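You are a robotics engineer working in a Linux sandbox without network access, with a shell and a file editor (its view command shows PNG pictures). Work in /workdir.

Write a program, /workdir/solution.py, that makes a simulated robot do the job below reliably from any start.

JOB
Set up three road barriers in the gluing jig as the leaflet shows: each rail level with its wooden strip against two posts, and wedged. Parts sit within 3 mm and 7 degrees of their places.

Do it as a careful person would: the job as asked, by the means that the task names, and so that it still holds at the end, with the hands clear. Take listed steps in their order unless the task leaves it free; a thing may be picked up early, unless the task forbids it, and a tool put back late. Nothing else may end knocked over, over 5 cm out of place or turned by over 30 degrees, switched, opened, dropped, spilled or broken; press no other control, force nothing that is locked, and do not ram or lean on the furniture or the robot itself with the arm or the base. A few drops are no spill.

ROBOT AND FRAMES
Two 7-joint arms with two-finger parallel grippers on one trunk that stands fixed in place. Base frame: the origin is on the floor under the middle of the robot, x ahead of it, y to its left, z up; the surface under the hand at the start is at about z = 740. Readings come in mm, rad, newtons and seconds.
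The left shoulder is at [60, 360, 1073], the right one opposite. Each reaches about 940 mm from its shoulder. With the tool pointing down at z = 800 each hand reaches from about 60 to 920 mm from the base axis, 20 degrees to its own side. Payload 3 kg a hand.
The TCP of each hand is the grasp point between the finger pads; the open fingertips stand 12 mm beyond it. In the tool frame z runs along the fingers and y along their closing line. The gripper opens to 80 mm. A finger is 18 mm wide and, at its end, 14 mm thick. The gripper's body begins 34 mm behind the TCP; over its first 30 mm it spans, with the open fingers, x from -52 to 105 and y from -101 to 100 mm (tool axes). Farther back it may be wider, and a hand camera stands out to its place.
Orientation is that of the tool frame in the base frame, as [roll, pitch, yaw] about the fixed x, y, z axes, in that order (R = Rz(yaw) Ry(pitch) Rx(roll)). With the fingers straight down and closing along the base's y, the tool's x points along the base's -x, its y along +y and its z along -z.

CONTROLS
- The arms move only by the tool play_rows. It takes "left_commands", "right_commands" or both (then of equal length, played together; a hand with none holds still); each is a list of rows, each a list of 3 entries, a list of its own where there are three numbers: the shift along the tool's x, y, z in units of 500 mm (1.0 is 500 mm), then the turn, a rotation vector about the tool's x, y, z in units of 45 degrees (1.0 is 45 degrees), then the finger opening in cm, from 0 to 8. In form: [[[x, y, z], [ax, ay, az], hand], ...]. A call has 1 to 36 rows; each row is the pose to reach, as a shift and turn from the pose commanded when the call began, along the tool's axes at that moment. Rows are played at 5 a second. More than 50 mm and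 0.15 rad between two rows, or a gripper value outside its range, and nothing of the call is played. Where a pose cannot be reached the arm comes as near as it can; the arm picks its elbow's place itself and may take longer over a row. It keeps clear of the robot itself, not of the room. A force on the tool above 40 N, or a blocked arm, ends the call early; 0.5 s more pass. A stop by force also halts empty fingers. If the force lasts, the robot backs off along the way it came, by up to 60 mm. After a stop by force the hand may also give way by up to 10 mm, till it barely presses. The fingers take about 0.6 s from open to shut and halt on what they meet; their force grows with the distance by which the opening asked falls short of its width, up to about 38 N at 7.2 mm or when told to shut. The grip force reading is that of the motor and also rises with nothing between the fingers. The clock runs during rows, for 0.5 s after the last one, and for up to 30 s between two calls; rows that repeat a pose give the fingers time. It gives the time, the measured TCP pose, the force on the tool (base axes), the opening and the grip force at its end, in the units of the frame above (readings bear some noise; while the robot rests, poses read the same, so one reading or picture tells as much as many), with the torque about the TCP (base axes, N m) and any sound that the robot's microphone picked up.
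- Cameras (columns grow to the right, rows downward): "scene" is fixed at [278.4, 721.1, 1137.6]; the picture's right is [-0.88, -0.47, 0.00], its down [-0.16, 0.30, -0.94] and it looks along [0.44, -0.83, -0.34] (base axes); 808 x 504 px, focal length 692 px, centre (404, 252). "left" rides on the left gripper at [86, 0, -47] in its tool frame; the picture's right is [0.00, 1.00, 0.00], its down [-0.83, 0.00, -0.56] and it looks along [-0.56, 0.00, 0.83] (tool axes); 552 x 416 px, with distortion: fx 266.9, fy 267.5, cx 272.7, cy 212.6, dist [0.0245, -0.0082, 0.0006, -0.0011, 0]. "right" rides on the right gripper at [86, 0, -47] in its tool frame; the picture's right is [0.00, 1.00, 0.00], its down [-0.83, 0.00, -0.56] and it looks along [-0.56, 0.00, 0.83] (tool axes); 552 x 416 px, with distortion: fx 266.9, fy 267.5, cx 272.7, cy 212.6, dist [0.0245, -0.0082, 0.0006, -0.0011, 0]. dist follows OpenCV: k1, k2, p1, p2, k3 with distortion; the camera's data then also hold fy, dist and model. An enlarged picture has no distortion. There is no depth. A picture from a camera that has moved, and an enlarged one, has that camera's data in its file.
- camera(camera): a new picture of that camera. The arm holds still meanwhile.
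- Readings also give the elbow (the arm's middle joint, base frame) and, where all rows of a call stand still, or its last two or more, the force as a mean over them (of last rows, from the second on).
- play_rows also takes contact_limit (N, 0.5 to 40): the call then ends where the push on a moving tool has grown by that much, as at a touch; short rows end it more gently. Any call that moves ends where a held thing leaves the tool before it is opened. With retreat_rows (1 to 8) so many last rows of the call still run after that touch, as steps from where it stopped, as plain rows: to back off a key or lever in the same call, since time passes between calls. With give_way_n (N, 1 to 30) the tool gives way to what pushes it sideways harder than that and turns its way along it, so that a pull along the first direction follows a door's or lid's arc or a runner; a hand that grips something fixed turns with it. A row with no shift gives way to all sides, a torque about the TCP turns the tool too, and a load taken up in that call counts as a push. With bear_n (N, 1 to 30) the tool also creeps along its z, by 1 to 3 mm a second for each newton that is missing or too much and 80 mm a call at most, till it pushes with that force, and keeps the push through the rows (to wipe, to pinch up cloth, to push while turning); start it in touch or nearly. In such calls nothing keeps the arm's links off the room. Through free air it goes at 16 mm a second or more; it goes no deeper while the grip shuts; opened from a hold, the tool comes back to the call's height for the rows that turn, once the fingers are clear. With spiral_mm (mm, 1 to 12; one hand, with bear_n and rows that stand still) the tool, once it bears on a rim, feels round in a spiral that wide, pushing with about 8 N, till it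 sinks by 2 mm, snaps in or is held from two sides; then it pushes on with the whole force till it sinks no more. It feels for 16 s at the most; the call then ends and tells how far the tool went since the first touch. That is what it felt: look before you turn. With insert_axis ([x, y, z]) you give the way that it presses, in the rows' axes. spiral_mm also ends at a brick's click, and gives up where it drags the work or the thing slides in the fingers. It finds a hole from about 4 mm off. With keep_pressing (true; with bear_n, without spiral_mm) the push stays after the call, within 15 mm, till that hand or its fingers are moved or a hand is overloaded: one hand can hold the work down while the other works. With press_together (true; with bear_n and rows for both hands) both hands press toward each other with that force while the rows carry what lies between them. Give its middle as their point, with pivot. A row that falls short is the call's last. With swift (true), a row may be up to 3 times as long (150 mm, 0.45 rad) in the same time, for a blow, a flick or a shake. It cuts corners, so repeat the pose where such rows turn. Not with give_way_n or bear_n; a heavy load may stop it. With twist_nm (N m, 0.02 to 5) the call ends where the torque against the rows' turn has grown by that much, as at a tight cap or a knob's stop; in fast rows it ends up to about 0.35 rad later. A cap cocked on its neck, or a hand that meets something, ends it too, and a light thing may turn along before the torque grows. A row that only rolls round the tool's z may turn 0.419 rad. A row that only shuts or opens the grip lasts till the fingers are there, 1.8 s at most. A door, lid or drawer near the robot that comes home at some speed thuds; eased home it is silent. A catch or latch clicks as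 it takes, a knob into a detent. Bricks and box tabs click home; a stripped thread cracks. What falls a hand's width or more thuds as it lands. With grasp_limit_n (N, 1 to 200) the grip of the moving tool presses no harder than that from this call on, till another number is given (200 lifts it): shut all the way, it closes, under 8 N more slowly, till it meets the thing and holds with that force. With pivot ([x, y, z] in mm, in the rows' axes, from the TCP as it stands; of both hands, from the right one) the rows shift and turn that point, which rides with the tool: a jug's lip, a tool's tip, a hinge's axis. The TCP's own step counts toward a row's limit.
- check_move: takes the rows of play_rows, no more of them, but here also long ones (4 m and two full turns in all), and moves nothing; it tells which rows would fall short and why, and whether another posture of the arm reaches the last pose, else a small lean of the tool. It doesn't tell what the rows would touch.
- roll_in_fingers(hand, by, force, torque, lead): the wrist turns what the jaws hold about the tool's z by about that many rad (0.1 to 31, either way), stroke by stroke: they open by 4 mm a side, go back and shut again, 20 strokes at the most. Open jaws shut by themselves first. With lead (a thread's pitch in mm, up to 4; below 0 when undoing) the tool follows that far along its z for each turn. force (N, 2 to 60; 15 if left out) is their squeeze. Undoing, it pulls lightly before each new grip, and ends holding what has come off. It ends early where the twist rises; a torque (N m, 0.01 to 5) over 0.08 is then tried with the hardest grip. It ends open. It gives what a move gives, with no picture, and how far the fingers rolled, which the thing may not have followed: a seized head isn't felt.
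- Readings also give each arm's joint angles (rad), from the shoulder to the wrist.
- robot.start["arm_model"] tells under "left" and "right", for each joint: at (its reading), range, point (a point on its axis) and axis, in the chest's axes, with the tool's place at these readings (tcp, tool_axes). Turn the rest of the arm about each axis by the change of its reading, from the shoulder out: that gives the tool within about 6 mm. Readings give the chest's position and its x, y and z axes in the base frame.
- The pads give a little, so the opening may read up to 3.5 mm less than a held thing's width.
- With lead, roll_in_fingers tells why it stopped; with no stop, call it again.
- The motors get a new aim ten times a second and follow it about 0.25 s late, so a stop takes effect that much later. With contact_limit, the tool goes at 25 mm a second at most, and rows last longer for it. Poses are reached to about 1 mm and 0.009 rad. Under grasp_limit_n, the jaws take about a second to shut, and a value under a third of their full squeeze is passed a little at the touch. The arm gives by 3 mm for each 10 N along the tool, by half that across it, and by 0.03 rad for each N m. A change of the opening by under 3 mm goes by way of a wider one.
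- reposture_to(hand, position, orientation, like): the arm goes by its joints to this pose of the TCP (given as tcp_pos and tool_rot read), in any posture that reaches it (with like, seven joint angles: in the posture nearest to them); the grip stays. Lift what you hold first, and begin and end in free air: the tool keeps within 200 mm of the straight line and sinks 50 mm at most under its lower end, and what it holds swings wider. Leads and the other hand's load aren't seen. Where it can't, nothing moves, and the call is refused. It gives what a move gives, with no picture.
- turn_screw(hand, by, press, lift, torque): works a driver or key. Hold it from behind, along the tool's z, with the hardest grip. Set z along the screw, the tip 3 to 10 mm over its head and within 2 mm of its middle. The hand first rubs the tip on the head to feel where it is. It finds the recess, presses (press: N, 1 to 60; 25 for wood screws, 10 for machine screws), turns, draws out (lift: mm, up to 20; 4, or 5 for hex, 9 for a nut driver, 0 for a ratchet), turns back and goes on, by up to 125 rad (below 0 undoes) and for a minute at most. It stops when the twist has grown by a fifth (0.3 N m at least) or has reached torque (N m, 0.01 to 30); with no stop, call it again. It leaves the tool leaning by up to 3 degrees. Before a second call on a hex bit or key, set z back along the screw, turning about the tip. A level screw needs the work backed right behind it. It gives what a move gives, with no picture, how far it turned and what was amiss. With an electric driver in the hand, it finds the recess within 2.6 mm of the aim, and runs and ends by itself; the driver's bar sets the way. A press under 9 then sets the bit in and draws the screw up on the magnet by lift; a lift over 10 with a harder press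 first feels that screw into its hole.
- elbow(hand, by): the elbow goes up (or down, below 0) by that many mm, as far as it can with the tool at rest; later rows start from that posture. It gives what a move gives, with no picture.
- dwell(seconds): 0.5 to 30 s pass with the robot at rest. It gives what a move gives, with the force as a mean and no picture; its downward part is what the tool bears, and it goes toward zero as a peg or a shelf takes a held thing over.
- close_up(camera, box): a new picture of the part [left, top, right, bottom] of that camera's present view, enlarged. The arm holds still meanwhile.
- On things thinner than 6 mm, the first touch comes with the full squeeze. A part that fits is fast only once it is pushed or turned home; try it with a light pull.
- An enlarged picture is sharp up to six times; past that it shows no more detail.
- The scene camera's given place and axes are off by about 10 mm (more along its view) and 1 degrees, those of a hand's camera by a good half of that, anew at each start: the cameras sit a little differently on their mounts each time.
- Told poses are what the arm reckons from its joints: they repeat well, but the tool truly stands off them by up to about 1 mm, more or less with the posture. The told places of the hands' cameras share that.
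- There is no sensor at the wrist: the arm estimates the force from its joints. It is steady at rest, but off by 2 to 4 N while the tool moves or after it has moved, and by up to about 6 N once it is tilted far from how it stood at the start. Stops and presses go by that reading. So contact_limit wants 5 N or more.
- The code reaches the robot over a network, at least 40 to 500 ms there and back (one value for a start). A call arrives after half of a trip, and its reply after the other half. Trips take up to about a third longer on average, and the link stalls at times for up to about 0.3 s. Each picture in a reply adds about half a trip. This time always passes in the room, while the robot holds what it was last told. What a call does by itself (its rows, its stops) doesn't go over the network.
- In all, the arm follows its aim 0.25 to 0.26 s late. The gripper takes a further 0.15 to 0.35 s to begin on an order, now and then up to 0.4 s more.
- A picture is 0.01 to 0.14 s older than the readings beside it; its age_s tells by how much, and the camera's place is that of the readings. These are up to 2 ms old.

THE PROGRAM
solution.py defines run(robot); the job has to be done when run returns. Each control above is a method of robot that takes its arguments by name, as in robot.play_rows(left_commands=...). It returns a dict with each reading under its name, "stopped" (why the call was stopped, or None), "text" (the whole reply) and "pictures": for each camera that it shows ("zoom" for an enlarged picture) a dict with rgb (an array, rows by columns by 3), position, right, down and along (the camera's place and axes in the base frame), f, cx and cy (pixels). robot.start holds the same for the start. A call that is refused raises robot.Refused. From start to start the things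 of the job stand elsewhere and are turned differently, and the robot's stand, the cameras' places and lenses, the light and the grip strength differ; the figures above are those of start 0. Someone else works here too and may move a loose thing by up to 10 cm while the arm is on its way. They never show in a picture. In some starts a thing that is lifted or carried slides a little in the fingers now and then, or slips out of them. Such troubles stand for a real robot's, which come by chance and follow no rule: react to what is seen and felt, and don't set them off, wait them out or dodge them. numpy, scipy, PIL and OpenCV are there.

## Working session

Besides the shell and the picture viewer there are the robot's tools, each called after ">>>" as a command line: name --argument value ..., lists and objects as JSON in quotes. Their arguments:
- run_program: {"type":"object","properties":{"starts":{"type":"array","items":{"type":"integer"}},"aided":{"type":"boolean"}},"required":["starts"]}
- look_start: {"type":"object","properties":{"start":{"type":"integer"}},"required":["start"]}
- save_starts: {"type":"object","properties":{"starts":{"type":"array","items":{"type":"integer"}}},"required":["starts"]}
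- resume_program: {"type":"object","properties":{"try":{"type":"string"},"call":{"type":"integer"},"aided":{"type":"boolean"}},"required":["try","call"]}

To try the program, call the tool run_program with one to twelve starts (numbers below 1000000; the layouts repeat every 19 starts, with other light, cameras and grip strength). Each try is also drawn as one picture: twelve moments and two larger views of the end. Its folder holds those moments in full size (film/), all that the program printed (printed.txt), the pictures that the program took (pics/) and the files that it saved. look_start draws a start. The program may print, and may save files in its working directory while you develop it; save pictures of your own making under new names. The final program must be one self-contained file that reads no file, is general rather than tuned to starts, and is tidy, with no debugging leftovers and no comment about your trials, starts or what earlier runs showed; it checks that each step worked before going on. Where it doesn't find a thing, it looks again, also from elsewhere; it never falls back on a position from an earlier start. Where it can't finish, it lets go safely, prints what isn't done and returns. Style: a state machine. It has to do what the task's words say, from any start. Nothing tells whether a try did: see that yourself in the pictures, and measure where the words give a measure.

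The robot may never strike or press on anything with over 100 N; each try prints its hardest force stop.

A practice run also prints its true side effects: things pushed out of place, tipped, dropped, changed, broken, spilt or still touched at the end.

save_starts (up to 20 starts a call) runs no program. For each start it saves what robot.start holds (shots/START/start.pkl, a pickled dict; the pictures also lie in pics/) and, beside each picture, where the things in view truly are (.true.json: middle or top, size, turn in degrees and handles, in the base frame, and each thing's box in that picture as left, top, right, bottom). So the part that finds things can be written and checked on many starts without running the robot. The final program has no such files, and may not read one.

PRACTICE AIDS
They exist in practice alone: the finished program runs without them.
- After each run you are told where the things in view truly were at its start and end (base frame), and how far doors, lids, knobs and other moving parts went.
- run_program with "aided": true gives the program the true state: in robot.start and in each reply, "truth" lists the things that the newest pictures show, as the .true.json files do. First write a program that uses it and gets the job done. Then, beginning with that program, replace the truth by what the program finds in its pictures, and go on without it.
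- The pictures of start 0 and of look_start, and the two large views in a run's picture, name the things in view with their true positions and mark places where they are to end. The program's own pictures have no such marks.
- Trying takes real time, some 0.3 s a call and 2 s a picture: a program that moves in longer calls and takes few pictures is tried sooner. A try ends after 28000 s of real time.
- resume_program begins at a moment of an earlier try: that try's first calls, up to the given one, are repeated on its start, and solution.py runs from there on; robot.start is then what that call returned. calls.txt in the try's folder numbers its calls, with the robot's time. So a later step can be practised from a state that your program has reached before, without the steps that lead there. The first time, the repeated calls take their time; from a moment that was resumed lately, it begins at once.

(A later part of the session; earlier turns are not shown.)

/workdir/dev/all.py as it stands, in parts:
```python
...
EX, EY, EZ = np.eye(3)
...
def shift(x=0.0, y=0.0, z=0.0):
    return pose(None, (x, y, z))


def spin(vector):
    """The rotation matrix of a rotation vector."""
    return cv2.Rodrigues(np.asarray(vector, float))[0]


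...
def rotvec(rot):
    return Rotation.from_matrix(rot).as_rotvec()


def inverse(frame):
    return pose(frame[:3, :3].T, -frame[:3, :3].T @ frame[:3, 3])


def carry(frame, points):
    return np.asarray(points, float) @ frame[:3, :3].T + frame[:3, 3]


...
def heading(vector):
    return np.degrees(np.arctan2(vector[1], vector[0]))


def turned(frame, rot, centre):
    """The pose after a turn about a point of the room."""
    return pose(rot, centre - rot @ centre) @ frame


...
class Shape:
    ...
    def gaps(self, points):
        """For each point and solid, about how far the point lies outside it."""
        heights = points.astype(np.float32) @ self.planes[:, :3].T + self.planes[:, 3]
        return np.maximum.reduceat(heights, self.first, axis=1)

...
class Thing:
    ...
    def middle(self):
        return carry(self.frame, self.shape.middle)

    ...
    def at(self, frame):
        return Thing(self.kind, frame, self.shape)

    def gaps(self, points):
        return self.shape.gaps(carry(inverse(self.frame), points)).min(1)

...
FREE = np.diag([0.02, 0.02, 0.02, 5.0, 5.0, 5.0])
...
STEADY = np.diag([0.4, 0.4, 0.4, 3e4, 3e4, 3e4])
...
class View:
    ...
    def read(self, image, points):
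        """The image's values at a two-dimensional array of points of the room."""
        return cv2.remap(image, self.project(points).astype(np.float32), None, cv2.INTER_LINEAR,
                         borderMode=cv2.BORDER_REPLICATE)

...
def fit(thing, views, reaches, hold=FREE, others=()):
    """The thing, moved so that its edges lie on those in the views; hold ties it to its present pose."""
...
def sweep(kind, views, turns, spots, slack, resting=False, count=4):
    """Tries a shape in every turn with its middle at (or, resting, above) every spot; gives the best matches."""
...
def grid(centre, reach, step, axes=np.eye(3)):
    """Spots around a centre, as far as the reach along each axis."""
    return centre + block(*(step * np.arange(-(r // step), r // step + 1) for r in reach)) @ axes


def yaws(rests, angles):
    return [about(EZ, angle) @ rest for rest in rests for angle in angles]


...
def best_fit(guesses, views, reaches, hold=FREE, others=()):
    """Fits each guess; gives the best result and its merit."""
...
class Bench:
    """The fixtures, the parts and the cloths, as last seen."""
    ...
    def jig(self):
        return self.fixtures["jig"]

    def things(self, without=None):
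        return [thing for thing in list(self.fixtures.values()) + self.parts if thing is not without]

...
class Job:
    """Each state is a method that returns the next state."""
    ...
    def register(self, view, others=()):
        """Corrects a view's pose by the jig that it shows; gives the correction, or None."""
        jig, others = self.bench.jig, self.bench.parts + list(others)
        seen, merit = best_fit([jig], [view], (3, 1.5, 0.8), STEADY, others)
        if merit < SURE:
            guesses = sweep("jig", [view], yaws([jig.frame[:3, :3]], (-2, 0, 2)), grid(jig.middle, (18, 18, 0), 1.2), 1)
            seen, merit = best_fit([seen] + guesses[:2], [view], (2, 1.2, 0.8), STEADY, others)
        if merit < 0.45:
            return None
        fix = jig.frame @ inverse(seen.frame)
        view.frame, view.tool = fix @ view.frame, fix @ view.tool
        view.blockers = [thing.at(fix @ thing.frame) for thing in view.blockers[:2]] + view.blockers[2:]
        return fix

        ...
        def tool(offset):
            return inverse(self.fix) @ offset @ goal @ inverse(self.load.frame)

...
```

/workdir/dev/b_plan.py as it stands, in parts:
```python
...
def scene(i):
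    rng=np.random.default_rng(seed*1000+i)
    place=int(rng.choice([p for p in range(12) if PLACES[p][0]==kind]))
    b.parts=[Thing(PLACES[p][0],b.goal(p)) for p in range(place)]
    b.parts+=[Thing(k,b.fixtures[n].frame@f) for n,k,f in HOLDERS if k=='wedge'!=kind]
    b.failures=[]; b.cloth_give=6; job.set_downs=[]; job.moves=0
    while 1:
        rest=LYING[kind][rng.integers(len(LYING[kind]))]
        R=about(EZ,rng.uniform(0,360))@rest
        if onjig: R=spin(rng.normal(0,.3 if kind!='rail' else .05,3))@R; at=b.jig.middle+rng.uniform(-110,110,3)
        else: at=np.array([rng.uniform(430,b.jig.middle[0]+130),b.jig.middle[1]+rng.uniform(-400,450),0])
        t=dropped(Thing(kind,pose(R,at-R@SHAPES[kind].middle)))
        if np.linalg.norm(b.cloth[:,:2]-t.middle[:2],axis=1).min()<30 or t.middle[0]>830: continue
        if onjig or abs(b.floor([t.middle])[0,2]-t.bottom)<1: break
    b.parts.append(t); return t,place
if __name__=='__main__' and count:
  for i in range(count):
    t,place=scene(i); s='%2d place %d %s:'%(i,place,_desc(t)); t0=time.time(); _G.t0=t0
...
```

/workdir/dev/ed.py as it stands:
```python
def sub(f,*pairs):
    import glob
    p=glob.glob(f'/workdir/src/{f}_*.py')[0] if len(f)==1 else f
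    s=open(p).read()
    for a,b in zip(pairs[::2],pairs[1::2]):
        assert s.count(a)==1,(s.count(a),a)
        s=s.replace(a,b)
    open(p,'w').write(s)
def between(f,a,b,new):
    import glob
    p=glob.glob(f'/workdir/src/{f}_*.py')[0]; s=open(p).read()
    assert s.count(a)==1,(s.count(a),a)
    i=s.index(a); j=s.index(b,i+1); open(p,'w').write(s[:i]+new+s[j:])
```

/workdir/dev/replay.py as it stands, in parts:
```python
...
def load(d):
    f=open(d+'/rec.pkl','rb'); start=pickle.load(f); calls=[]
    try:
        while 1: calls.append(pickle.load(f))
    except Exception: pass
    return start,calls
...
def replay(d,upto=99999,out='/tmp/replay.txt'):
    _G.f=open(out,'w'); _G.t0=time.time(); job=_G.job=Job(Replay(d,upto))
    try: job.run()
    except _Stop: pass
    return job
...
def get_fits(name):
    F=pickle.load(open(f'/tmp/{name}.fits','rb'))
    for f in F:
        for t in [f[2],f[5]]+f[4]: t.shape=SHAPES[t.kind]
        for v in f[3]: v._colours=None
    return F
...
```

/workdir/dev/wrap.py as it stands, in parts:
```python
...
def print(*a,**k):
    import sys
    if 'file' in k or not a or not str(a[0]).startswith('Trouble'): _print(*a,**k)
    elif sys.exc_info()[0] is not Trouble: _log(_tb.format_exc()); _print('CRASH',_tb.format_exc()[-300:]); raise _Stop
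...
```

View /tmp/m.png

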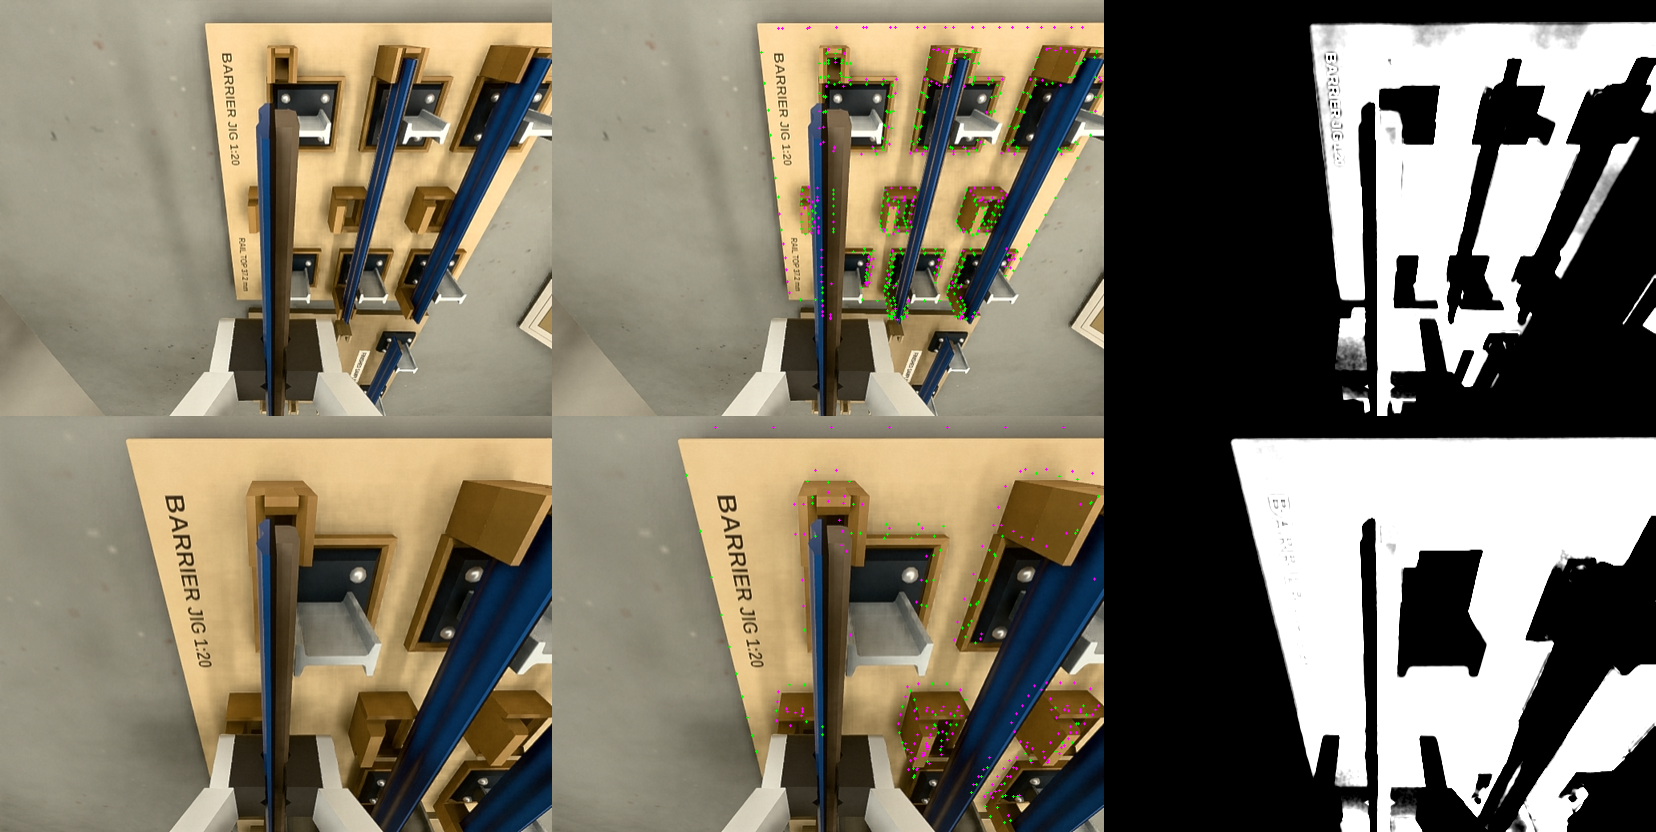

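```bash
cd /workdir; export OMP_NUM_THREADS=1; cat > /tmp/t7.py <<'EOF'
exec(open('/workdir/dev/b_load.py').read())
F=get_fits('r19'); print([(f[0],f[1],round(f[6],2)) for f in F])
n,who,g,V,others,r,m=[f for f in F if f[0]==456][0]
print(g.middle)
for hold,nm in((STEADY,'steady'),(STEADY/10,'st/10'),(FREE,'free')):
  for reaches in((3,1.5,.8),(5,3,1.5,.8)):
    for dy in(0,-3,3):
        s,m=best_fit([g.at(shift(y=dy)@g.frame)],V,reaches,hold,others); print(nm,reaches,dy,round(m,2),s.middle-g.middle,np.degrees(rotvec(s.frame[:3,:3]@g.frame[:3,:3].T)))
for s in sweep("jig", V, yaws([g.frame[:3, :3]], (-2, 0, 2)), grid(g.middle, (18, 18, 0), 1.2), 1): print(s.middle-g.middle,heading(s.frame[:,0]))
EOF
python3 /tmp/t7.py; grep mount runs/018_start19/log.txt; grep -E 'register 0\.[45]' runs/018*/log.txt | cut -c1-150; grep -E 'register' runs/018_start19/log.txt | sed -E 's/ +/ /g' | awk '{print $1,$4,$(NF-1),$NF}' | tr '\n' ';' | cut -c1-2200
```

```text
[(453, 'register', np.float64(0.55)), (453, 'register', np.float64(0.62)), (456, 'register', np.float64(0.43)), (456, 'register', np.float64(0.44))]
[ 738.28 -120.16  764.58]
steady (3, 1.5, 0.8) 0 0.43 [-0.19  0.05  0.82] [ 0.02  0.06 -0.1 ]
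steady (3, 1.5, 0.8) -3 0.54 [ 0.1  -2.47  0.97] [ 0.03  0.08 -0.  ]
steady (3, 1.5, 0.8) 3 0.37 [-0.24  2.81  0.88] [-0.    0.03 -0.08]
steady (5, 3, 1.5, 0.8) 0 0.53 [ 0.21 -2.31  1.3 ] [0.03 0.05 0.03]
steady (5, 3, 1.5, 0.8) -3 0.8 [ 0.77 -2.56  3.36] [-0.07  0.03 -0.09]
steady (5, 3, 1.5, 0.8) 3 0.36 [-0.13  2.38  1.17] [-0.03  0.02 -0.05]
st/10 (3, 1.5, 0.8) 0 0.44 [-0.24  0.05  0.68] [ 0.1   0.29 -0.25]
st/10 (3, 1.5, 0.8) -3 0.55 [ 0.22 -2.42  1.  ] [-0.03  0.4   0.  ]
st/10 (3, 1.5, 0.8) 3 0.37 [-0.3   2.97  0.89] [-0.02  0.21 -0.27]
st/10 (5, 3, 1.5, 0.8) 0 0.68 [ 0.77 -2.45  2.83] [-0.39  0.39 -0.03]
st/10 (5, 3, 1.5, 0.8) -3 0.81 [ 0.75 -2.54  3.59] [-0.23  0.09 -0.12]
st/10 (5, 3, 1.5, 0.8) 3 0.4 [-0.01  1.25  1.42] [-0.13  0.21 -0.2 ]
free (3, 1.5, 0.8) 0 0.45 [-0.01 -0.02  0.62] [-0.04  0.66 -0.31]
free (3, 1.5, 0.8) -3 0.55 [ 0.5  -2.48  0.84] [-0.21  0.99 -0.06]
free (3, 1.5, 0.8) 3 0.38 [-0.06  2.86  0.88] [-0.38  0.64 -0.27]
free (5, 3, 1.5, 0.8) 0 0.61 [ 0.83 -2.46  2.55] [-1.01  0.87  0.01]
free (5, 3, 1.5, 0.8) -3 0.81 [ 0.75 -2.54  3.6 ] [-0.27  0.13 -0.13]
free (5, 3, 1.5, 0.8) 3 0.41 [0.5  1.33 0.87] [-0.43  1.06 -0.08]
[-2.4 -3.6  0. ] -1.8672564850428508
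[-3.6 -2.4  0. ] 0.1327435149571489
[-12.    8.4   0. ] 2.1327435149571485
597 1032 mount left [-0.94 -1.47  7.87] [-0.23 -0.23 -0.08]
597 1032 mount right [ 1.57 -5.72  8.21] [ 0.03  0.08 -0.1 ]
runs/018_start19/log.txt:453  817      register 0.55 jig [ 738.6 -122.1  765.2] tilt 0.1 yaw 0.1 | true d 3.3 tilt 0 yaw 0.0 moved 2.1 0.1
runs/018_start19/log.txt:456  827      register 0.43 jig [ 738.1 -120.1  765.4] tilt 0.1 yaw 0.0 | true d 3.1 tilt 0 yaw 0.0 moved 0.8 0.1
runs/018_start19/log.txt:456  828      register 0.44 jig [ 735.9 -123.7  765.2] tilt 0.0 yaw -1.9 | true d 5.9 tilt 0 yaw 0.0 moved 4.2 1.9
runs/018_start19/log.txt:497  900      register 0.52 jig [ 739.  -119.9  765.6] tilt 0.1 yaw 0.2 | true d 2.8 tilt 0 yaw 0.0 moved 1.1 0.1
runs/018_start19/log.txt:500  905      register 0.51 jig [ 738.9 -119.9  765.5] tilt 0.0 yaw 0.1 | true d 2.7 tilt 0 yaw 0.0 moved 1.0 0.0
runs/018_start19/log.txt:506  912      register 0.58 jig [ 739.1 -120.   766. ] tilt 0.1 yaw 0.1 | true d 3.2 tilt 0 yaw 0.0 moved 1.5 0.1
runs/018_start19/log.txt:530  947      register 0.55 jig [ 739.  -120.3  765.9] tilt 0.0 yaw 0.1 | true d 3.1 tilt 0 yaw 0.0 moved 1.5 0.0
runs/018_start19/log.txt:533  951      register 0.54 jig [ 739.1 -120.2  765.9] tilt 0.0 yaw 0.1 | true d 3.0 tilt 0 yaw 0.0 moved 1.5 0.0
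runs/018_start19/log.txt:539  957      register 0.55 jig [ 739.2 -120.2  766.1] tilt 0.0 yaw 0.1 | true d 3.2 tilt 0 yaw 0.0 moved 1.6 0.0
runs/018_start19/log.txt:550  971      register 0.59 jig [ 739.2 -120.4  766.1] tilt 0.1 yaw 0.2 | true d 3.2 tilt 0 yaw 0.0 moved 1.7 0.1
runs/018_start19/log.txt:553  975      register 0.50 jig [ 738.9 -120.1  765.2] tilt 0.1 yaw 0.2 | true d 2.5 tilt 0 yaw 0.0 moved 0.7 0.1
runs/018_start19/log.txt:556  980      register 0.49 jig [ 738.9 -120.   765.3] tilt 0.1 yaw 0.2 | true d 2.5 tilt 0 yaw 0.0 moved 0.8 0.1
runs/018_start19/log.txt:562  986      register 0.49 jig [ 738.9 -120.1  765.6] tilt 0.0 yaw 0.2 | true d 2.8 tilt 0 yaw 0.0 moved 1.1 0.0
99 0.80 0.9 0.1;99 0.76 0.3 0.1;161 0.85 0.9 0.1;162 0.85 1.4 0.3;164 0.90 1.3 0.1;165 0.84 1.4 0.3;167 0.90 1.1 0.1;168 0.84 1.5 0.3;173 0.91 1.1 0.1;174 0.84 1.4 0.3;187 0.88 1.5 0.1;188 0.82 1.4 0.2;190 0.90 1.4 0.1;191 0.84 1.4 0.2;193 0.94 1.4 0.1;194 0.83 1.5 0.2;199 0.93 1.4 0.1;200 0.83 1.4 0.2;215 0.73 1.0 0.1;218 0.76 1.0 0.1;237 0.88 1.0 0.1;238 0.84 1.4 0.3;240 0.88 1.2 0.1;241 0.84 1.5 0.2;243 0.89 1.2 0.1;244 0.83 1.5 0.2;249 0.92 1.1 0.1;250 0.83 1.5 0.2;267 0.87 0.6 0.3;268 0.85 0.9 0.2;270 0.88 0.7 0.3;271 0.89 0.9 0.2;273 0.82 0.7 0.2;274 0.90 0.9 0.2;279 0.91 0.4 0.3;280 0.91 1.0 0.2;290 0.79 1.0 0.2;291 0.80 1.0 0.2;293 0.85 0.7 0.1;294 0.88 1.0 0.1;298 0.84 0.8 0.1;299 0.87 0.9 0.1;304 0.88 1.0 0.1;305 0.91 1.0 0.2;315 0.89 0.7 0.2;316 0.85 0.9 0.2;318 0.92 0.6 0.1;319 0.90 0.9 0.2;321 0.90 0.8 0.1;322 0.90 0.8 0.2;327 0.94 0.7 0.1;328 0.90 0.9 0.2;335 0.82 0.8 0.2;335 0.77 0.5 0.1;347 0.78 1.2 0.1;348 0.80 1.5 0.2;350 0.86 1.2 0.1;351 0.84 1.6 0.2;353 0.88 1.0 0.1;354 0.83 1.6 0.2;359 0.83 1.2 0.1;360 0.83 1.6 0.2;372 0.84 0.8 0.1;372 0.78 0.4 0.1;403 0.76 1.4 0.2;404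 0.81 1.1 0.1;406 0.86 1.3 0.2;407 0.86 1.1 0.2;409 0.88 1.3 0.3;410 0.85 1.1 0.1;415 0.82 1.4 0.2;416 0.87 1.1 0.1;426 0.84 0.8 0.1;426 0.79 0.6 0.1;453 0.55 2.1 0.1;453 0.62 1.7 0.1;454 0.79 1.1 0.1;456 0.43 0.8 0.1;456 0.44 4.2 1.9;462 0.73 1.2 0.0;465 0.75 1.2 0.0;479 0.83 0.6 0.1;479 0.77 0.2 0.1;493 0.77 0.8 0.1;494 0.76 2.1 0.2;496 0.88 1.0 0.0;497 0.52 1.1 0.1;497 0.78 1.2 0.2;499 0.90 1.0 0.1;500 0.51 1.0 0.0;500 0.76 1.3 0.2;505 0.82 0.6 0.1;506 0.58 1.5 0.1;506 0.77 0.8 0.2;516 0.84 0.6 0.1;516 0.78 0.3 0.1;526 0.84 0.4 0.1;527 0.62 2.0 0.1;527 0.76 0.8 0.2;529 0.86 0.6 0.1;530 0.55 1.5 0.0;530 0.75 1.2 0.3;532 0.85 0.9 0.0;533 0.54 1.5 0.0;533 0.76 1.3 0.3;538 0.88 0.4 0.1;539 0.55 1.6 0.0;539 0.76 1.1 0.3;549 0.82 0.5 0.0;550 0.59 1.7 0.1;550 0.77 1.1 0.2;552 0.88 0.7 0.1;553 0.50 0.7 0.1;553 0.69 8.0 0.3;555 0.87 0.8 0.0;556 0.49 0.8 0.1;556 0.66 8.2 0.2;561 0.89 0.6 0.1;562 0.49 1.1 0.0;562 0.78 1.6 0.2;575 0.84 0.5 0.1;576 0.81 1.0 0.1;578 0.87 0.3 0.1;579 0.85 1.0 0.1;581 0.89 0.2 0.1;582 0.84 0.9 0.1;587 0.89 0.5 0.1;588 0.87 1.0 0.1;595 0.85 0.6 0.1;595 0.78 
```

```bash
cd /workdir; export OMP_NUM_THREADS=1; grep -E 'register|untwist|FETCH' runs/018_start19/log.txt | awk '$1>=400' | sed -E 's/ +/ /g; s/\| true.*moved/moved/' | cut -c1-110 | head -64; python3 - <<'EOF'
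exec(open('/workdir/dev/replay.py').read())
s,C=load('runs/018_start19')
for n in (360,404,416,426,442,453,456,462,465,479,494,497,500,553,576):
    name,k,o=C[n-1]; p=list(o['pictures'].values())[0]
    prev=[c[2] for c in C[:n] if 'left_joint angles' in c[2]][-1]
    print(n,k,np.round(p['position'],1),round(p['f'],1),p.get('age_s'),np.round(prev['left_joint angles'],2),prev['left_force'])
EOF
```

```text
403 723 register 0.76 jig [ 737.9 -120.9 764.3] tilt 0.2 yaw 0.1 moved 1.4 0.2
404 724 register 0.81 jig [ 737.9 -118.9 764.2] tilt 0.1 yaw 0.1 moved 1.1 0.1
406 730 register 0.86 jig [ 738.1 -120.9 764.4] tilt 0.2 yaw 0.1 moved 1.3 0.2
407 732 register 0.86 jig [ 737.9 -118.8 764.1] tilt 0.1 yaw 0.1 moved 1.1 0.2
409 736 register 0.88 jig [ 738.5 -120.8 764.2] tilt 0.2 yaw 0.1 moved 1.3 0.3
410 737 register 0.85 jig [ 737.9 -118.9 764.2] tilt 0.1 yaw 0.1 moved 1.1 0.1
415 745 register 0.82 jig [ 738.4 -120.9 764.2] tilt 0.2 yaw 0.1 moved 1.4 0.2
416 746 register 0.87 jig [ 738. -118.8 764.2] tilt 0.1 yaw 0.1 moved 1.1 0.1
420 754 untwist left q [ 0.2 -0. -0. 2.1 -0. 1. -0.4] off 0.2 0.3
424 759 untwist right q [ 0.3 -0. -0.2 2.1 -0. 1. -0.4] off 0.5 0.2
426 762 register 0.84 jig [ 738.5 -120.7 764. ] tilt 0.1 yaw 0.1 moved 0.8 0.1
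426 762 register 0.79 jig [ 738.4 -119.6 764.6] tilt 0.1 yaw 0.1 moved 0.6 0.1
426 766 FETCH right rail [ 677.3 -440.2 750.3] tilt 90.0 yaw -180.3 | true d 2.0 tilt 90 yaw 180.0 cost 51 gri
453 817 register 0.55 jig [ 738.6 -122.1 765.2] tilt 0.1 yaw 0.1 moved 2.1 0.1
453 818 register 0.62 jig [ 739.1 -122.4 766.8] tilt 0.0 yaw 0.1 moved 1.7 0.1
454 819 register 0.79 jig [ 737.6 -119.2 764.3] tilt 0.1 yaw 0.1 moved 1.1 0.1
456 827 register 0.43 jig [ 738.1 -120.1 765.4] tilt 0.1 yaw 0.0 moved 0.8 0.1
456 828 register 0.44 jig [ 735.9 -123.7 765.2] tilt 0.0 yaw -1.9 moved 4.2 1.9
459 837 untwist left q [-0.1 -0. 0.2 2.1 0. 1. -0.4] off 0.3 0.2
462 843 register 0.73 jig [ 737.5 -119.2 764.5] tilt 0.0 yaw 0.1 moved 1.2 0.0
465 853 register 0.75 jig [ 737.6 -119.2 764.5] tilt 0.0 yaw 0.1 moved 1.2 0.0
479 870 register 0.83 jig [ 739.1 -120. 764.2] tilt 0.1 yaw 0.1 moved 0.6 0.1
479 870 register 0.77 jig [ 738.5 -119.6 764.6] tilt 0.1 yaw 0.1 moved 0.2 0.1
483 878 FETCH right rail [470.4 -9.2 749.1] tilt 1.3 yaw 30.0 | true d 1.3 tilt 0 yaw 30.0 cost 8 grip [ 0. -3
493 894 register 0.77 jig [ 739. -119.3 765.1] tilt 0.1 yaw 0.1 moved 0.8 0.1
494 895 register 0.76 jig [ 739.2 -120.2 766.5] tilt 0.2 yaw 0.2 moved 2.1 0.2
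496 899 register 0.88 jig [ 739.2 -119.2 765.2] tilt 0.0 yaw 0.1 moved 1.0 0.0
497 900 register 0.52 jig [ 739. -119.9 765.6] tilt 0.1 yaw 0.2 moved 1.1 0.1
497 900 register 0.78 jig [ 739.2 -120.2 766.8] tilt 0.2 yaw 0.2 moved 1.2 0.2
499 904 register 0.90 jig [ 739.3 -119.3 765.1] tilt 0.1 yaw 0.2 moved 1.0 0.1
500 905 register 0.51 jig [ 738.9 -119.9 765.5] tilt 0.0 yaw 0.1 moved 1.0 0.0
500 905 register 0.76 jig [ 739.1 -120.3 766.7] tilt 0.2 yaw 0.2 moved 1.3 0.2
505 911 register 0.82 jig [ 739. -119.6 765. ] tilt 0.1 yaw 0.1 moved 0.6 0.1
506 912 register 0.58 jig [ 739.1 -120. 766. ] tilt 0.1 yaw 0.1 moved 1.5 0.1
506 912 register 0.77 jig [ 739.2 -120.3 766.8] tilt 0.2 yaw 0.2 moved 0.8 0.2
516 925 register 0.84 jig [ 739.1 -120. 764.2] tilt 0.1 yaw 0.2 moved 0.6 0.1
516 925 register 0.78 jig [ 738.5 -119.6 764.6] tilt 0.1 yaw 0.1 moved 0.3 0.1
516 928 FETCH right wedge [671.4 81. 773. ] tilt 0.0 yaw 0.1 | true d 2.1 tilt 0 yaw 0.0 cost 3 grip [-7. 0. 5
526 941 register 0.84 jig [ 739. -119.6 764.7] tilt 0.1 yaw 0.2 moved 0.4 0.1
527 942 register 0.62 jig [ 739.3 -120.4 766.3] tilt 0.1 yaw 0.1 moved 2.0 0.1
527 942 register 0.76 jig [ 739.5 -120.8 767.1] tilt 0.3 yaw 0.2 moved 0.8 0.2
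529 946 register 0.86 jig [ 739.1 -119.5 764.9] tilt 0.1 yaw 0.2 moved 0.6 0.1
530 947 register 0.55 jig [ 739. -120.3 765.9] tilt 0.0 yaw 0.1 moved 1.5 0.0
530 947 register 0.75 jig [ 739.4 -120.9 766.9] tilt 0.2 yaw 0.2 moved 1.2 0.3
532 950 register 0.85 jig [ 739.2 -119.5 765.2] tilt 0.0 yaw 0.2 moved 0.9 0.0
533 951 register 0.54 jig [ 739.1 -120.2 765.9] tilt 0.0 yaw 0.1 moved 1.5 0.0
533 951 register 0.76 jig [ 739.4 -120.7 767. ] tilt 0.2 yaw 0.2 moved 1.3 0.3
538 956 register 0.88 jig [ 739. -119.8 764.7] tilt 0.1 yaw 0.1 moved 0.4 0.1
539 957 register 0.55 jig [ 739.2 -120.2 766.1] tilt 0.0 yaw 0.1 moved 1.6 0.0
539 958 register 0.76 jig [ 739.4 -120.7 767.1] tilt 0.2 yaw 0.2 moved 1.1 0.3
539 958 FETCH right wedge [737.3 80. 773. ] tilt 0.0 yaw 0.4 | true d 2.0 tilt 0 yaw 0.0 cost 5 grip [-8. 0. 5
549 970 register 0.82 jig [ 739.1 -119.5 764.8] tilt 0.0 yaw 0.1 moved 0.5 0.0
550 971 register 0.59 jig [ 739.2 -120.4 766.1] tilt 0.1 yaw 0.2 moved 1.7 0.1
550 971 register 0.77 jig [ 739.3 -120.6 767.1] tilt 0.2 yaw 0.2 moved 1.1 0.2
552 974 register 0.88 jig [ 739.2 -119.5 764.9] tilt 0.1 yaw 0.1 moved 0.7 0.1
553 975 register 0.50 jig [ 738.9 -120.1 765.2] tilt 0.1 yaw 0.2 moved 0.7 0.1
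553 976 register 0.69 jig [ 742.6 -127.1 764.5] tilt 0.2 yaw 0.1 moved 8.0 0.3
555 979 register 0.87 jig [ 739.3 -119.6 765.1] tilt 0.0 yaw 0.2 moved 0.8 0.0
556 980 register 0.49 jig [ 738.9 -120. 765.3] tilt 0.1 yaw 0.2 moved 0.8 0.1
556 980 register 0.66 jig [ 742.7 -127.3 764.4] tilt 0.1 yaw 0.1 moved 8.2 0.2
561 985 register 0.89 jig [ 739.2 -119.5 764.8] tilt 0.1 yaw 0.1 moved 0.6 0.1
562 986 register 0.49 jig [ 738.9 -120.1 765.6] tilt 0.0 yaw 0.2 moved 1.1 0.0
562 986 register 0.78 jig [ 739.2 -120.6 767. ] tilt 0.2 yaw 0.2 moved 1.6 0.2
562 987 FETCH left wedge [755.1 83.5 773. ] tilt 0.0 yaw 7.9 | true d 1.5 tilt 0 yaw 7.0 cost 3 grip [-7. 0. 5
360 {'camera': 'left', 'box': [228.0, 309.0, 320.0, 378.0]} [ 309.5  589.2 1090.1] 1607.5 0.031 [ 0.01 -0.76 -0.53  2.73 -0.22  1.08 -1.25] [-0.3, -2.9, -1.1]
404 {'camera': 'right', 'box': [117.0, 248.0, 316.0, 398.0]} [ 344.3 -459.1 1069.8] 745.9 0.024 [ 0.62  1.   -0.14  0.97  0.3   1.1  -1.14] [0.9, -2.3, -1.5]
416 {'camera': 'right', 'box': [168.0, 249.0, 285.0, 337.0]} [ 344.2 -459.1 1069.9] 1264.7 0.034 [ 0.62  1.06 -0.14  1.    0.31  1.   -1.17] [0.6, -1.7, -1.2]
426 {'camera': 'right', 'box': [72.0, 32.0, 481.0, 340.0]} [ 622.9 -200.  1028.8] 364.2 0.024 [-0.11 -0.72 -0.42  2.74 -0.12  1.05 -1.34] [-0.9, -1.5, 0.5]
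442 {'camera': 'left', 'box': [54.0, 80.0, 499.0, 416.0]} [401.2 132.5 954.6] 335.3 0.054 [-0.84 -0.7   1.59  2.68 -0.73 -0.14  0.13] [0.2, -1.7, 2.3]
453 {'camera': 'left', 'box': [0.0, 0.0, 552.0, 416.0]} [669.1  -0.9 951.6] 271.2 0.029 [-2.17 -0.92  2.61  1.21  0.47  1.13 -1.15] [-1.2, 0.1, -0.9]
456 {'camera': 'left', 'box': [0.0, 0.0, 552.0, 416.0]} [670.3  -0.5 859.7] 271.2 0.034 [-2.08 -1.12  2.47  1.2   0.7   1.04 -1.24] [0.6, -1.3, 0.4]
462 {'camera': 'right', 'box': [129.0, 152.0, 479.0, 416.0]} [ 345.6 -459.9 1070. ] 424.8 0.055 [ 0.27  0.18  0.44  2.34 -0.14  0.64 -0.23] [3.1, -0.6, 1.2]
465 {'camera': 'right', 'box': [129.0, 159.0, 440.0, 393.0]} [ 345.6 -459.9 1070. ] 477.4 0.046 [ 0.41  0.53  0.26  2.28 -0.41  0.36 -0.04] [0.8, -2.3, 0.9]
479 {'camera': 'right', 'box': [72.0, 32.0, 481.0, 340.0]} [ 622.6 -200.7 1029.6] 364.2 0.05 [-0.24 -0.69 -0.29  2.73 -0.02  1.05 -1.42] [-0.8, -2.4, 1.0]
494 {'camera': 'left', 'box': [162.0, 303.0, 303.0, 410.0]} [ 309.7  589.9 1090.1] 1052.1 0.034 [-0.24 -0.69 -0.29  2.73 -0.02  1.05 -1.42] [2.0, -1.3, -0.7]
497 {'camera': 'left', 'box': [190.0, 303.0, 282.0, 372.0]} [ 309.7  589.9 1090.1] 1610.3 0.052 [-0.24 -0.69 -0.29  2.73 -0.02  1.05 -1.42] [0.7, -1.6, 0.0]
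500 {'camera': 'left', 'box': [191.0, 299.0, 283.0, 368.0]} [ 309.6  589.9 1090.1] 1610.3 0.027 [-0.24 -0.69 -0.29  2.73 -0.02  1.05 -1.42] [0.3, -1.5, -1.1]
553 {'camera': 'left', 'box': [204.0, 310.0, 296.0, 379.0]} [ 310.3  590.5 1088.7] 1608.9 0.026 [-0.27 -0.68 -0.27  2.73  0.    1.05 -1.45] [-0.6, -1.0, -1.8]
576 {'camera': 'right', 'box': [178.0, 248.0, 336.0, 367.0]} [ 346.7 -460.3 1070.9] 935.5 0.048 [ 0.58  0.92  0.15  1.14 -0.13  1.09  0.74] [0.2, -0.7, 1.0]
```

```bash
cd /workdir; export OMP_NUM_THREADS=1; python3 - <<'EOF'
exec(open('/workdir/dev/ed.py').read())
sub('h','''            seen, merit = best_fit([seen] + guesses[:2], [view], (2, 1.2, 0.8), STEADY, others)
''','''            guesses[2:] = [seen.at(shift(*way * axis) @ seen.frame) for axis in (EX, EY, EZ) for way in (-3, 3)]
            seen = best_fit([seen] + guesses, [view], (4, 2.5, 1.2, 0.8), STEADY, others)[0]
            seen, merit = best_fit([seen, fit(seen, [view], (5, 3), STEADY, others)], [view], (2, 1, 0.8),
                                   STEADY, others)
''')
EOF
cat > /tmp/t7.py <<'EOF'
exec(open('/workdir/dev/b_load.py').read())
F=get_fits('r19')
n,who,g,V,others,r,m=[f for f in F if f[0]==456][0]
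job=Job.__new__(Job); job.bench=b=Bench(); b.parts=others; rng=np.random.default_rng(0); v=V[0]; f0,t0,b0=v.frame.copy(),v.tool.copy(),list(v.blockers)
true=shift(.75,-2.54,3.6)@g.frame
for k in range(24):
    d=rng.uniform(-1,1,3)*(5,5,4) if k else -np.array([.75,-2.54,3.6])
    v.frame,v.tool,v.blockers=f0.copy(),t0.copy(),list(b0)
    b.fixtures['jig']=g.at(shift(*d)@true); b.parts=[o.at(b.jig.frame@inverse(g.frame)@o.frame) for o in others[:-1]]; t=time.time()
    fix=job.register(v,others[-1:]); print(d.round(1),None if fix is None else (carry(fix,g.middle)-g.middle-d).round(1),round(time.time()-t,1))
EOF
python3 /tmp/t7.py
```

```text
[-0.8  2.5 -3.6] [ 0. -0.  0.] 1.8
[ 1.4 -2.3 -3.7] [ 0. -0.  0.] 1.7
[-4.8  3.1  3.3] [ 0. -0. -0.] 1.7
[1.1 2.3 0.3] [ 0.1 -0.8 -0.2] 0.1
[ 4.4  3.2 -4. ] [ 0. -0. -0.] 1.8
[ 3.6 -4.7  1.8] [ 0. -0. -0.] 1.7
[-3.2  3.6  0.3] [ 0. -0.  0.] 1.5
[-2.  -0.8 -3.8] [ 0. -0.  0.] 1.9
[-3.8  1.7  1.2] [ 0. -0. -0.] 2.0
[ 1.2 -1.2  4. ] [ 0.  0. -0.] 1.7
[4.8 1.9 1.2] [ 0. -0. -0.] 1.6
[ 1.9 -1.1 -2.9] [-0.1  0.   0.2] 0.1
[ 2.2  0.3 -1.5] [-0.1 -0.   0.1] 0.1
[-0.1  3.9  3.5] [ 0. -0. -0.] 2.0
[-1.4  0.7 -1.4] [ 0.1 -0.1  0.1] 0.1
[ 0.9 -1.6 -0.9] [-0.   0.   0.1] 0.1
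[ 3.9 -2.7  1. ] [ 0. -0. -0.] 1.7
[-4.2  3.3  2.3] [ 0. -0.  0.] 1.8
[-2.6  3.8 -3.5] [ 0. -0. -0.] 1.6
[-1.6 -3.5 -0.4] [ 0. -0.  0.] 1.2
[ 3.  -2.7 -3.6] [ 0. -0.  0.] 1.2
[-1.  -3.  -3.3] [0. 0. 0.] 1.2
[ 0.8 -2.   1.4] [ 0. -0. -0.] 1.2
[-3.   4.4 -1.1] [ 0. -0.  0.] 1.7
```

```bash
cd /workdir; export OMP_NUM_THREADS=1; python3 - <<'EOF'
exec(open('/workdir/dev/ed.py').read())
sub('h','''            seen = best_fit([seen] + guesses, [view], (4, 2.5, 1.2, 0.8), STEADY, others)[0]
            seen, merit = best_fit([seen, fit(seen, [view], (5, 3), STEADY, others)], [view], (2, 1, 0.8),
                                   STEADY, others)
''','''            seen, merit = best_fit([seen] + guesses, [view], (4, 3, 2, 1.2, 0.8), STEADY, others)
''')
sub('/workdir/dev/b_plan.py','''        if onjig or abs(''','''        if onjig:
            near=[o for o in b.things() if np.linalg.norm(o.middle-t.middle)<o.shape.radius+t.shape.radius+40]
            P=np.vstack([o.skin for o in near]); P=P[(np.linalg.norm(P-t.middle,axis=1)<t.shape.radius+60)&(P[:,2]>b.table+5)]
            for k in range(700):
                u=t.at(shift(*rng.normal(0,1.2,3)-(0,0,.5))@turned(t.frame,spin(rng.normal(0,1,3)*(.05 if kind!='rail' else .012)+(kind=='rail')*t.frame[:3,1]*rng.normal(0,.08)),t.middle))
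                Q=P[np.linalg.norm(P-u.middle,axis=1)<t.shape.radius]
                if u.middle[2]<t.middle[2] and u.bottom>b.table and(not len(Q) or u.gaps(Q).min()>0): t=u
        if onjig or abs(''')
EOF
python3 /tmp/t7.py | awk -F']' '{print $2}' | sort | uniq -c | tr '\n' ';'
( (timeout 270 python3 dev/b_plan.py s22 wedge 3 40 j > /tmp/A.txt 2>&1;  timeout 250 python3 dev/b_plan.py s22 post 3 40 j > /tmp/B.txt 2>&1) & timeout 520 python3 dev/b_plan.py s22 rail 3 40 j > /tmp/C.txt 2>&1; wait); wc -l /tmp/[ABC].txt; cat /tmp/[ABC].txt | sed -E 's/ +/ /g' | grep -E 'DEAD|LOOP|\*|>.*>.*>|Error'
```

```text
      2  [ 0.  -0.  -0.1;      1  [ 0.  -0.1 -0. ;      2  [ 0.  -0.1 -0.1;      1  [ 0.  0. -0.;      2  [ 0. -0.  0.;      3  [ 0. -0. -0.;      2  [ 0.1 -0.   0. ;      1  [ 0.1 -0.  -0. ;      1  [ 0.1 -0.1  0.1;      1  [ 0.1 -0.1 -0.1;      1  [ 0.1 -0.2 -0.2;      1  [ 0.1 -0.8 -0.2;      1  [ 0.2 -1.2 -0.1;      1  [-0.   0.   0.1;      1  [-0.1  0.   0.2;      1  [-0.1  0.1  0. ;      1  [-0.1 -0.   0.1;      1  [-0.6 -2.6  0.8;  29 /tmp/A.txt
  30 /tmp/B.txt
  40 /tmp/C.txt
  99 total
 3 place 11 wedge [675.7 -36.4 777.9] tilt 78.3 yaw -34.9: l58>t90 l42>t90 r68>t0 l3 18s
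 4 place 9 wedge [564.7 4.7 769.6] tilt 89.2 yaw 8.1: DEAD 9s
 6 place 9 wedge [627.4 -39.3 778.2] tilt 125.1 yaw -268.0: DEAD 13s
 8 place 11 wedge [693.7 -29.7 779. ] tilt 101.5 yaw -168.6: DEAD 7s
10 place 11 wedge [ 605.6 -162.9 773. ] tilt 69.5 yaw -225.1: DEAD 21s
12 place 10 wedge [676.2 -95.8 767.1] tilt 96.9 yaw -239.0: DEAD 8s
13 place 11 wedge [604.4 -97.9 765. ] tilt 90.3 yaw -184.1: DEAD 11s
14 place 9 wedge [746.3 53.1 767.2] tilt 73.6 yaw 52.8: l75>t90 l50>t90 r69>t0 l3 17s
17 place 9 wedge [663.4 -84.5 761.8] tilt 84.0 yaw -87.9: DEAD 9s
22 place 11 wedge [743. -37.1 766. ] tilt 74.1 yaw -83.4: DEAD 10s
24 place 9 wedge [627.8 -5.2 781. ] tilt 130.1 yaw -248.5: DEAD 18s
25 place 11 wedge [ 618.8 -115.4 767.2] tilt 85.9 yaw -92.9: DEAD 6s
10 place 5 post [ 603.8 -159.2 773.3] tilt 103.0 yaw 1.0: DEAD 7s
11 place 5 post [ 549.4 -160.2 768.8] tilt 120.7 yaw 14.5: DEAD 8s
17 place 1 post [650.9 -95.3 774.4] tilt 122.7 yaw -80.5: DEAD 9s
19 place 5 post [669.5 -75.4 774. ] tilt 117.0 yaw -53.5: DEAD 9s
22 place 5 post [728.2 -35.1 775.5] tilt 126.0 yaw -43.2: l*wedge36>t0 DEAD 18s
25 place 5 post [ 615.2 -127.1 774.7] tilt 116.8 yaw -113.5: DEAD 10s
 8 place 8 rail [689.5 -59.9 784.6] tilt 126.2 yaw -9.8: l*wedge36>t0 l*wedge36>t0 DEAD 45s
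14 place 6 rail [770. 11.5 758.5] tilt 70.5 yaw 12.9: l*wedge36>t0 l*wedge36>t0 DEAD 26s
25 place 8 rail [ 617.2 -126.7 765.8] tilt 55.8 yaw 4.8: DEAD 11s
26 place 6 rail [583.6 -30. 769.9] tilt 54.8 yaw 29.8: l*wedge37>t0 l*wedge36>t0 DEAD 48s
38 place 6 rail [ 670.1 -102.5 760.7] tilt 93.6 yaw 85.6: DEAD 14s
39 place 7 rail [675.3 -27. 783.3] tilt 121.9 yaw -24.9: l*wedge36>t0 l*wedge36>t0 DEAD 44s
```

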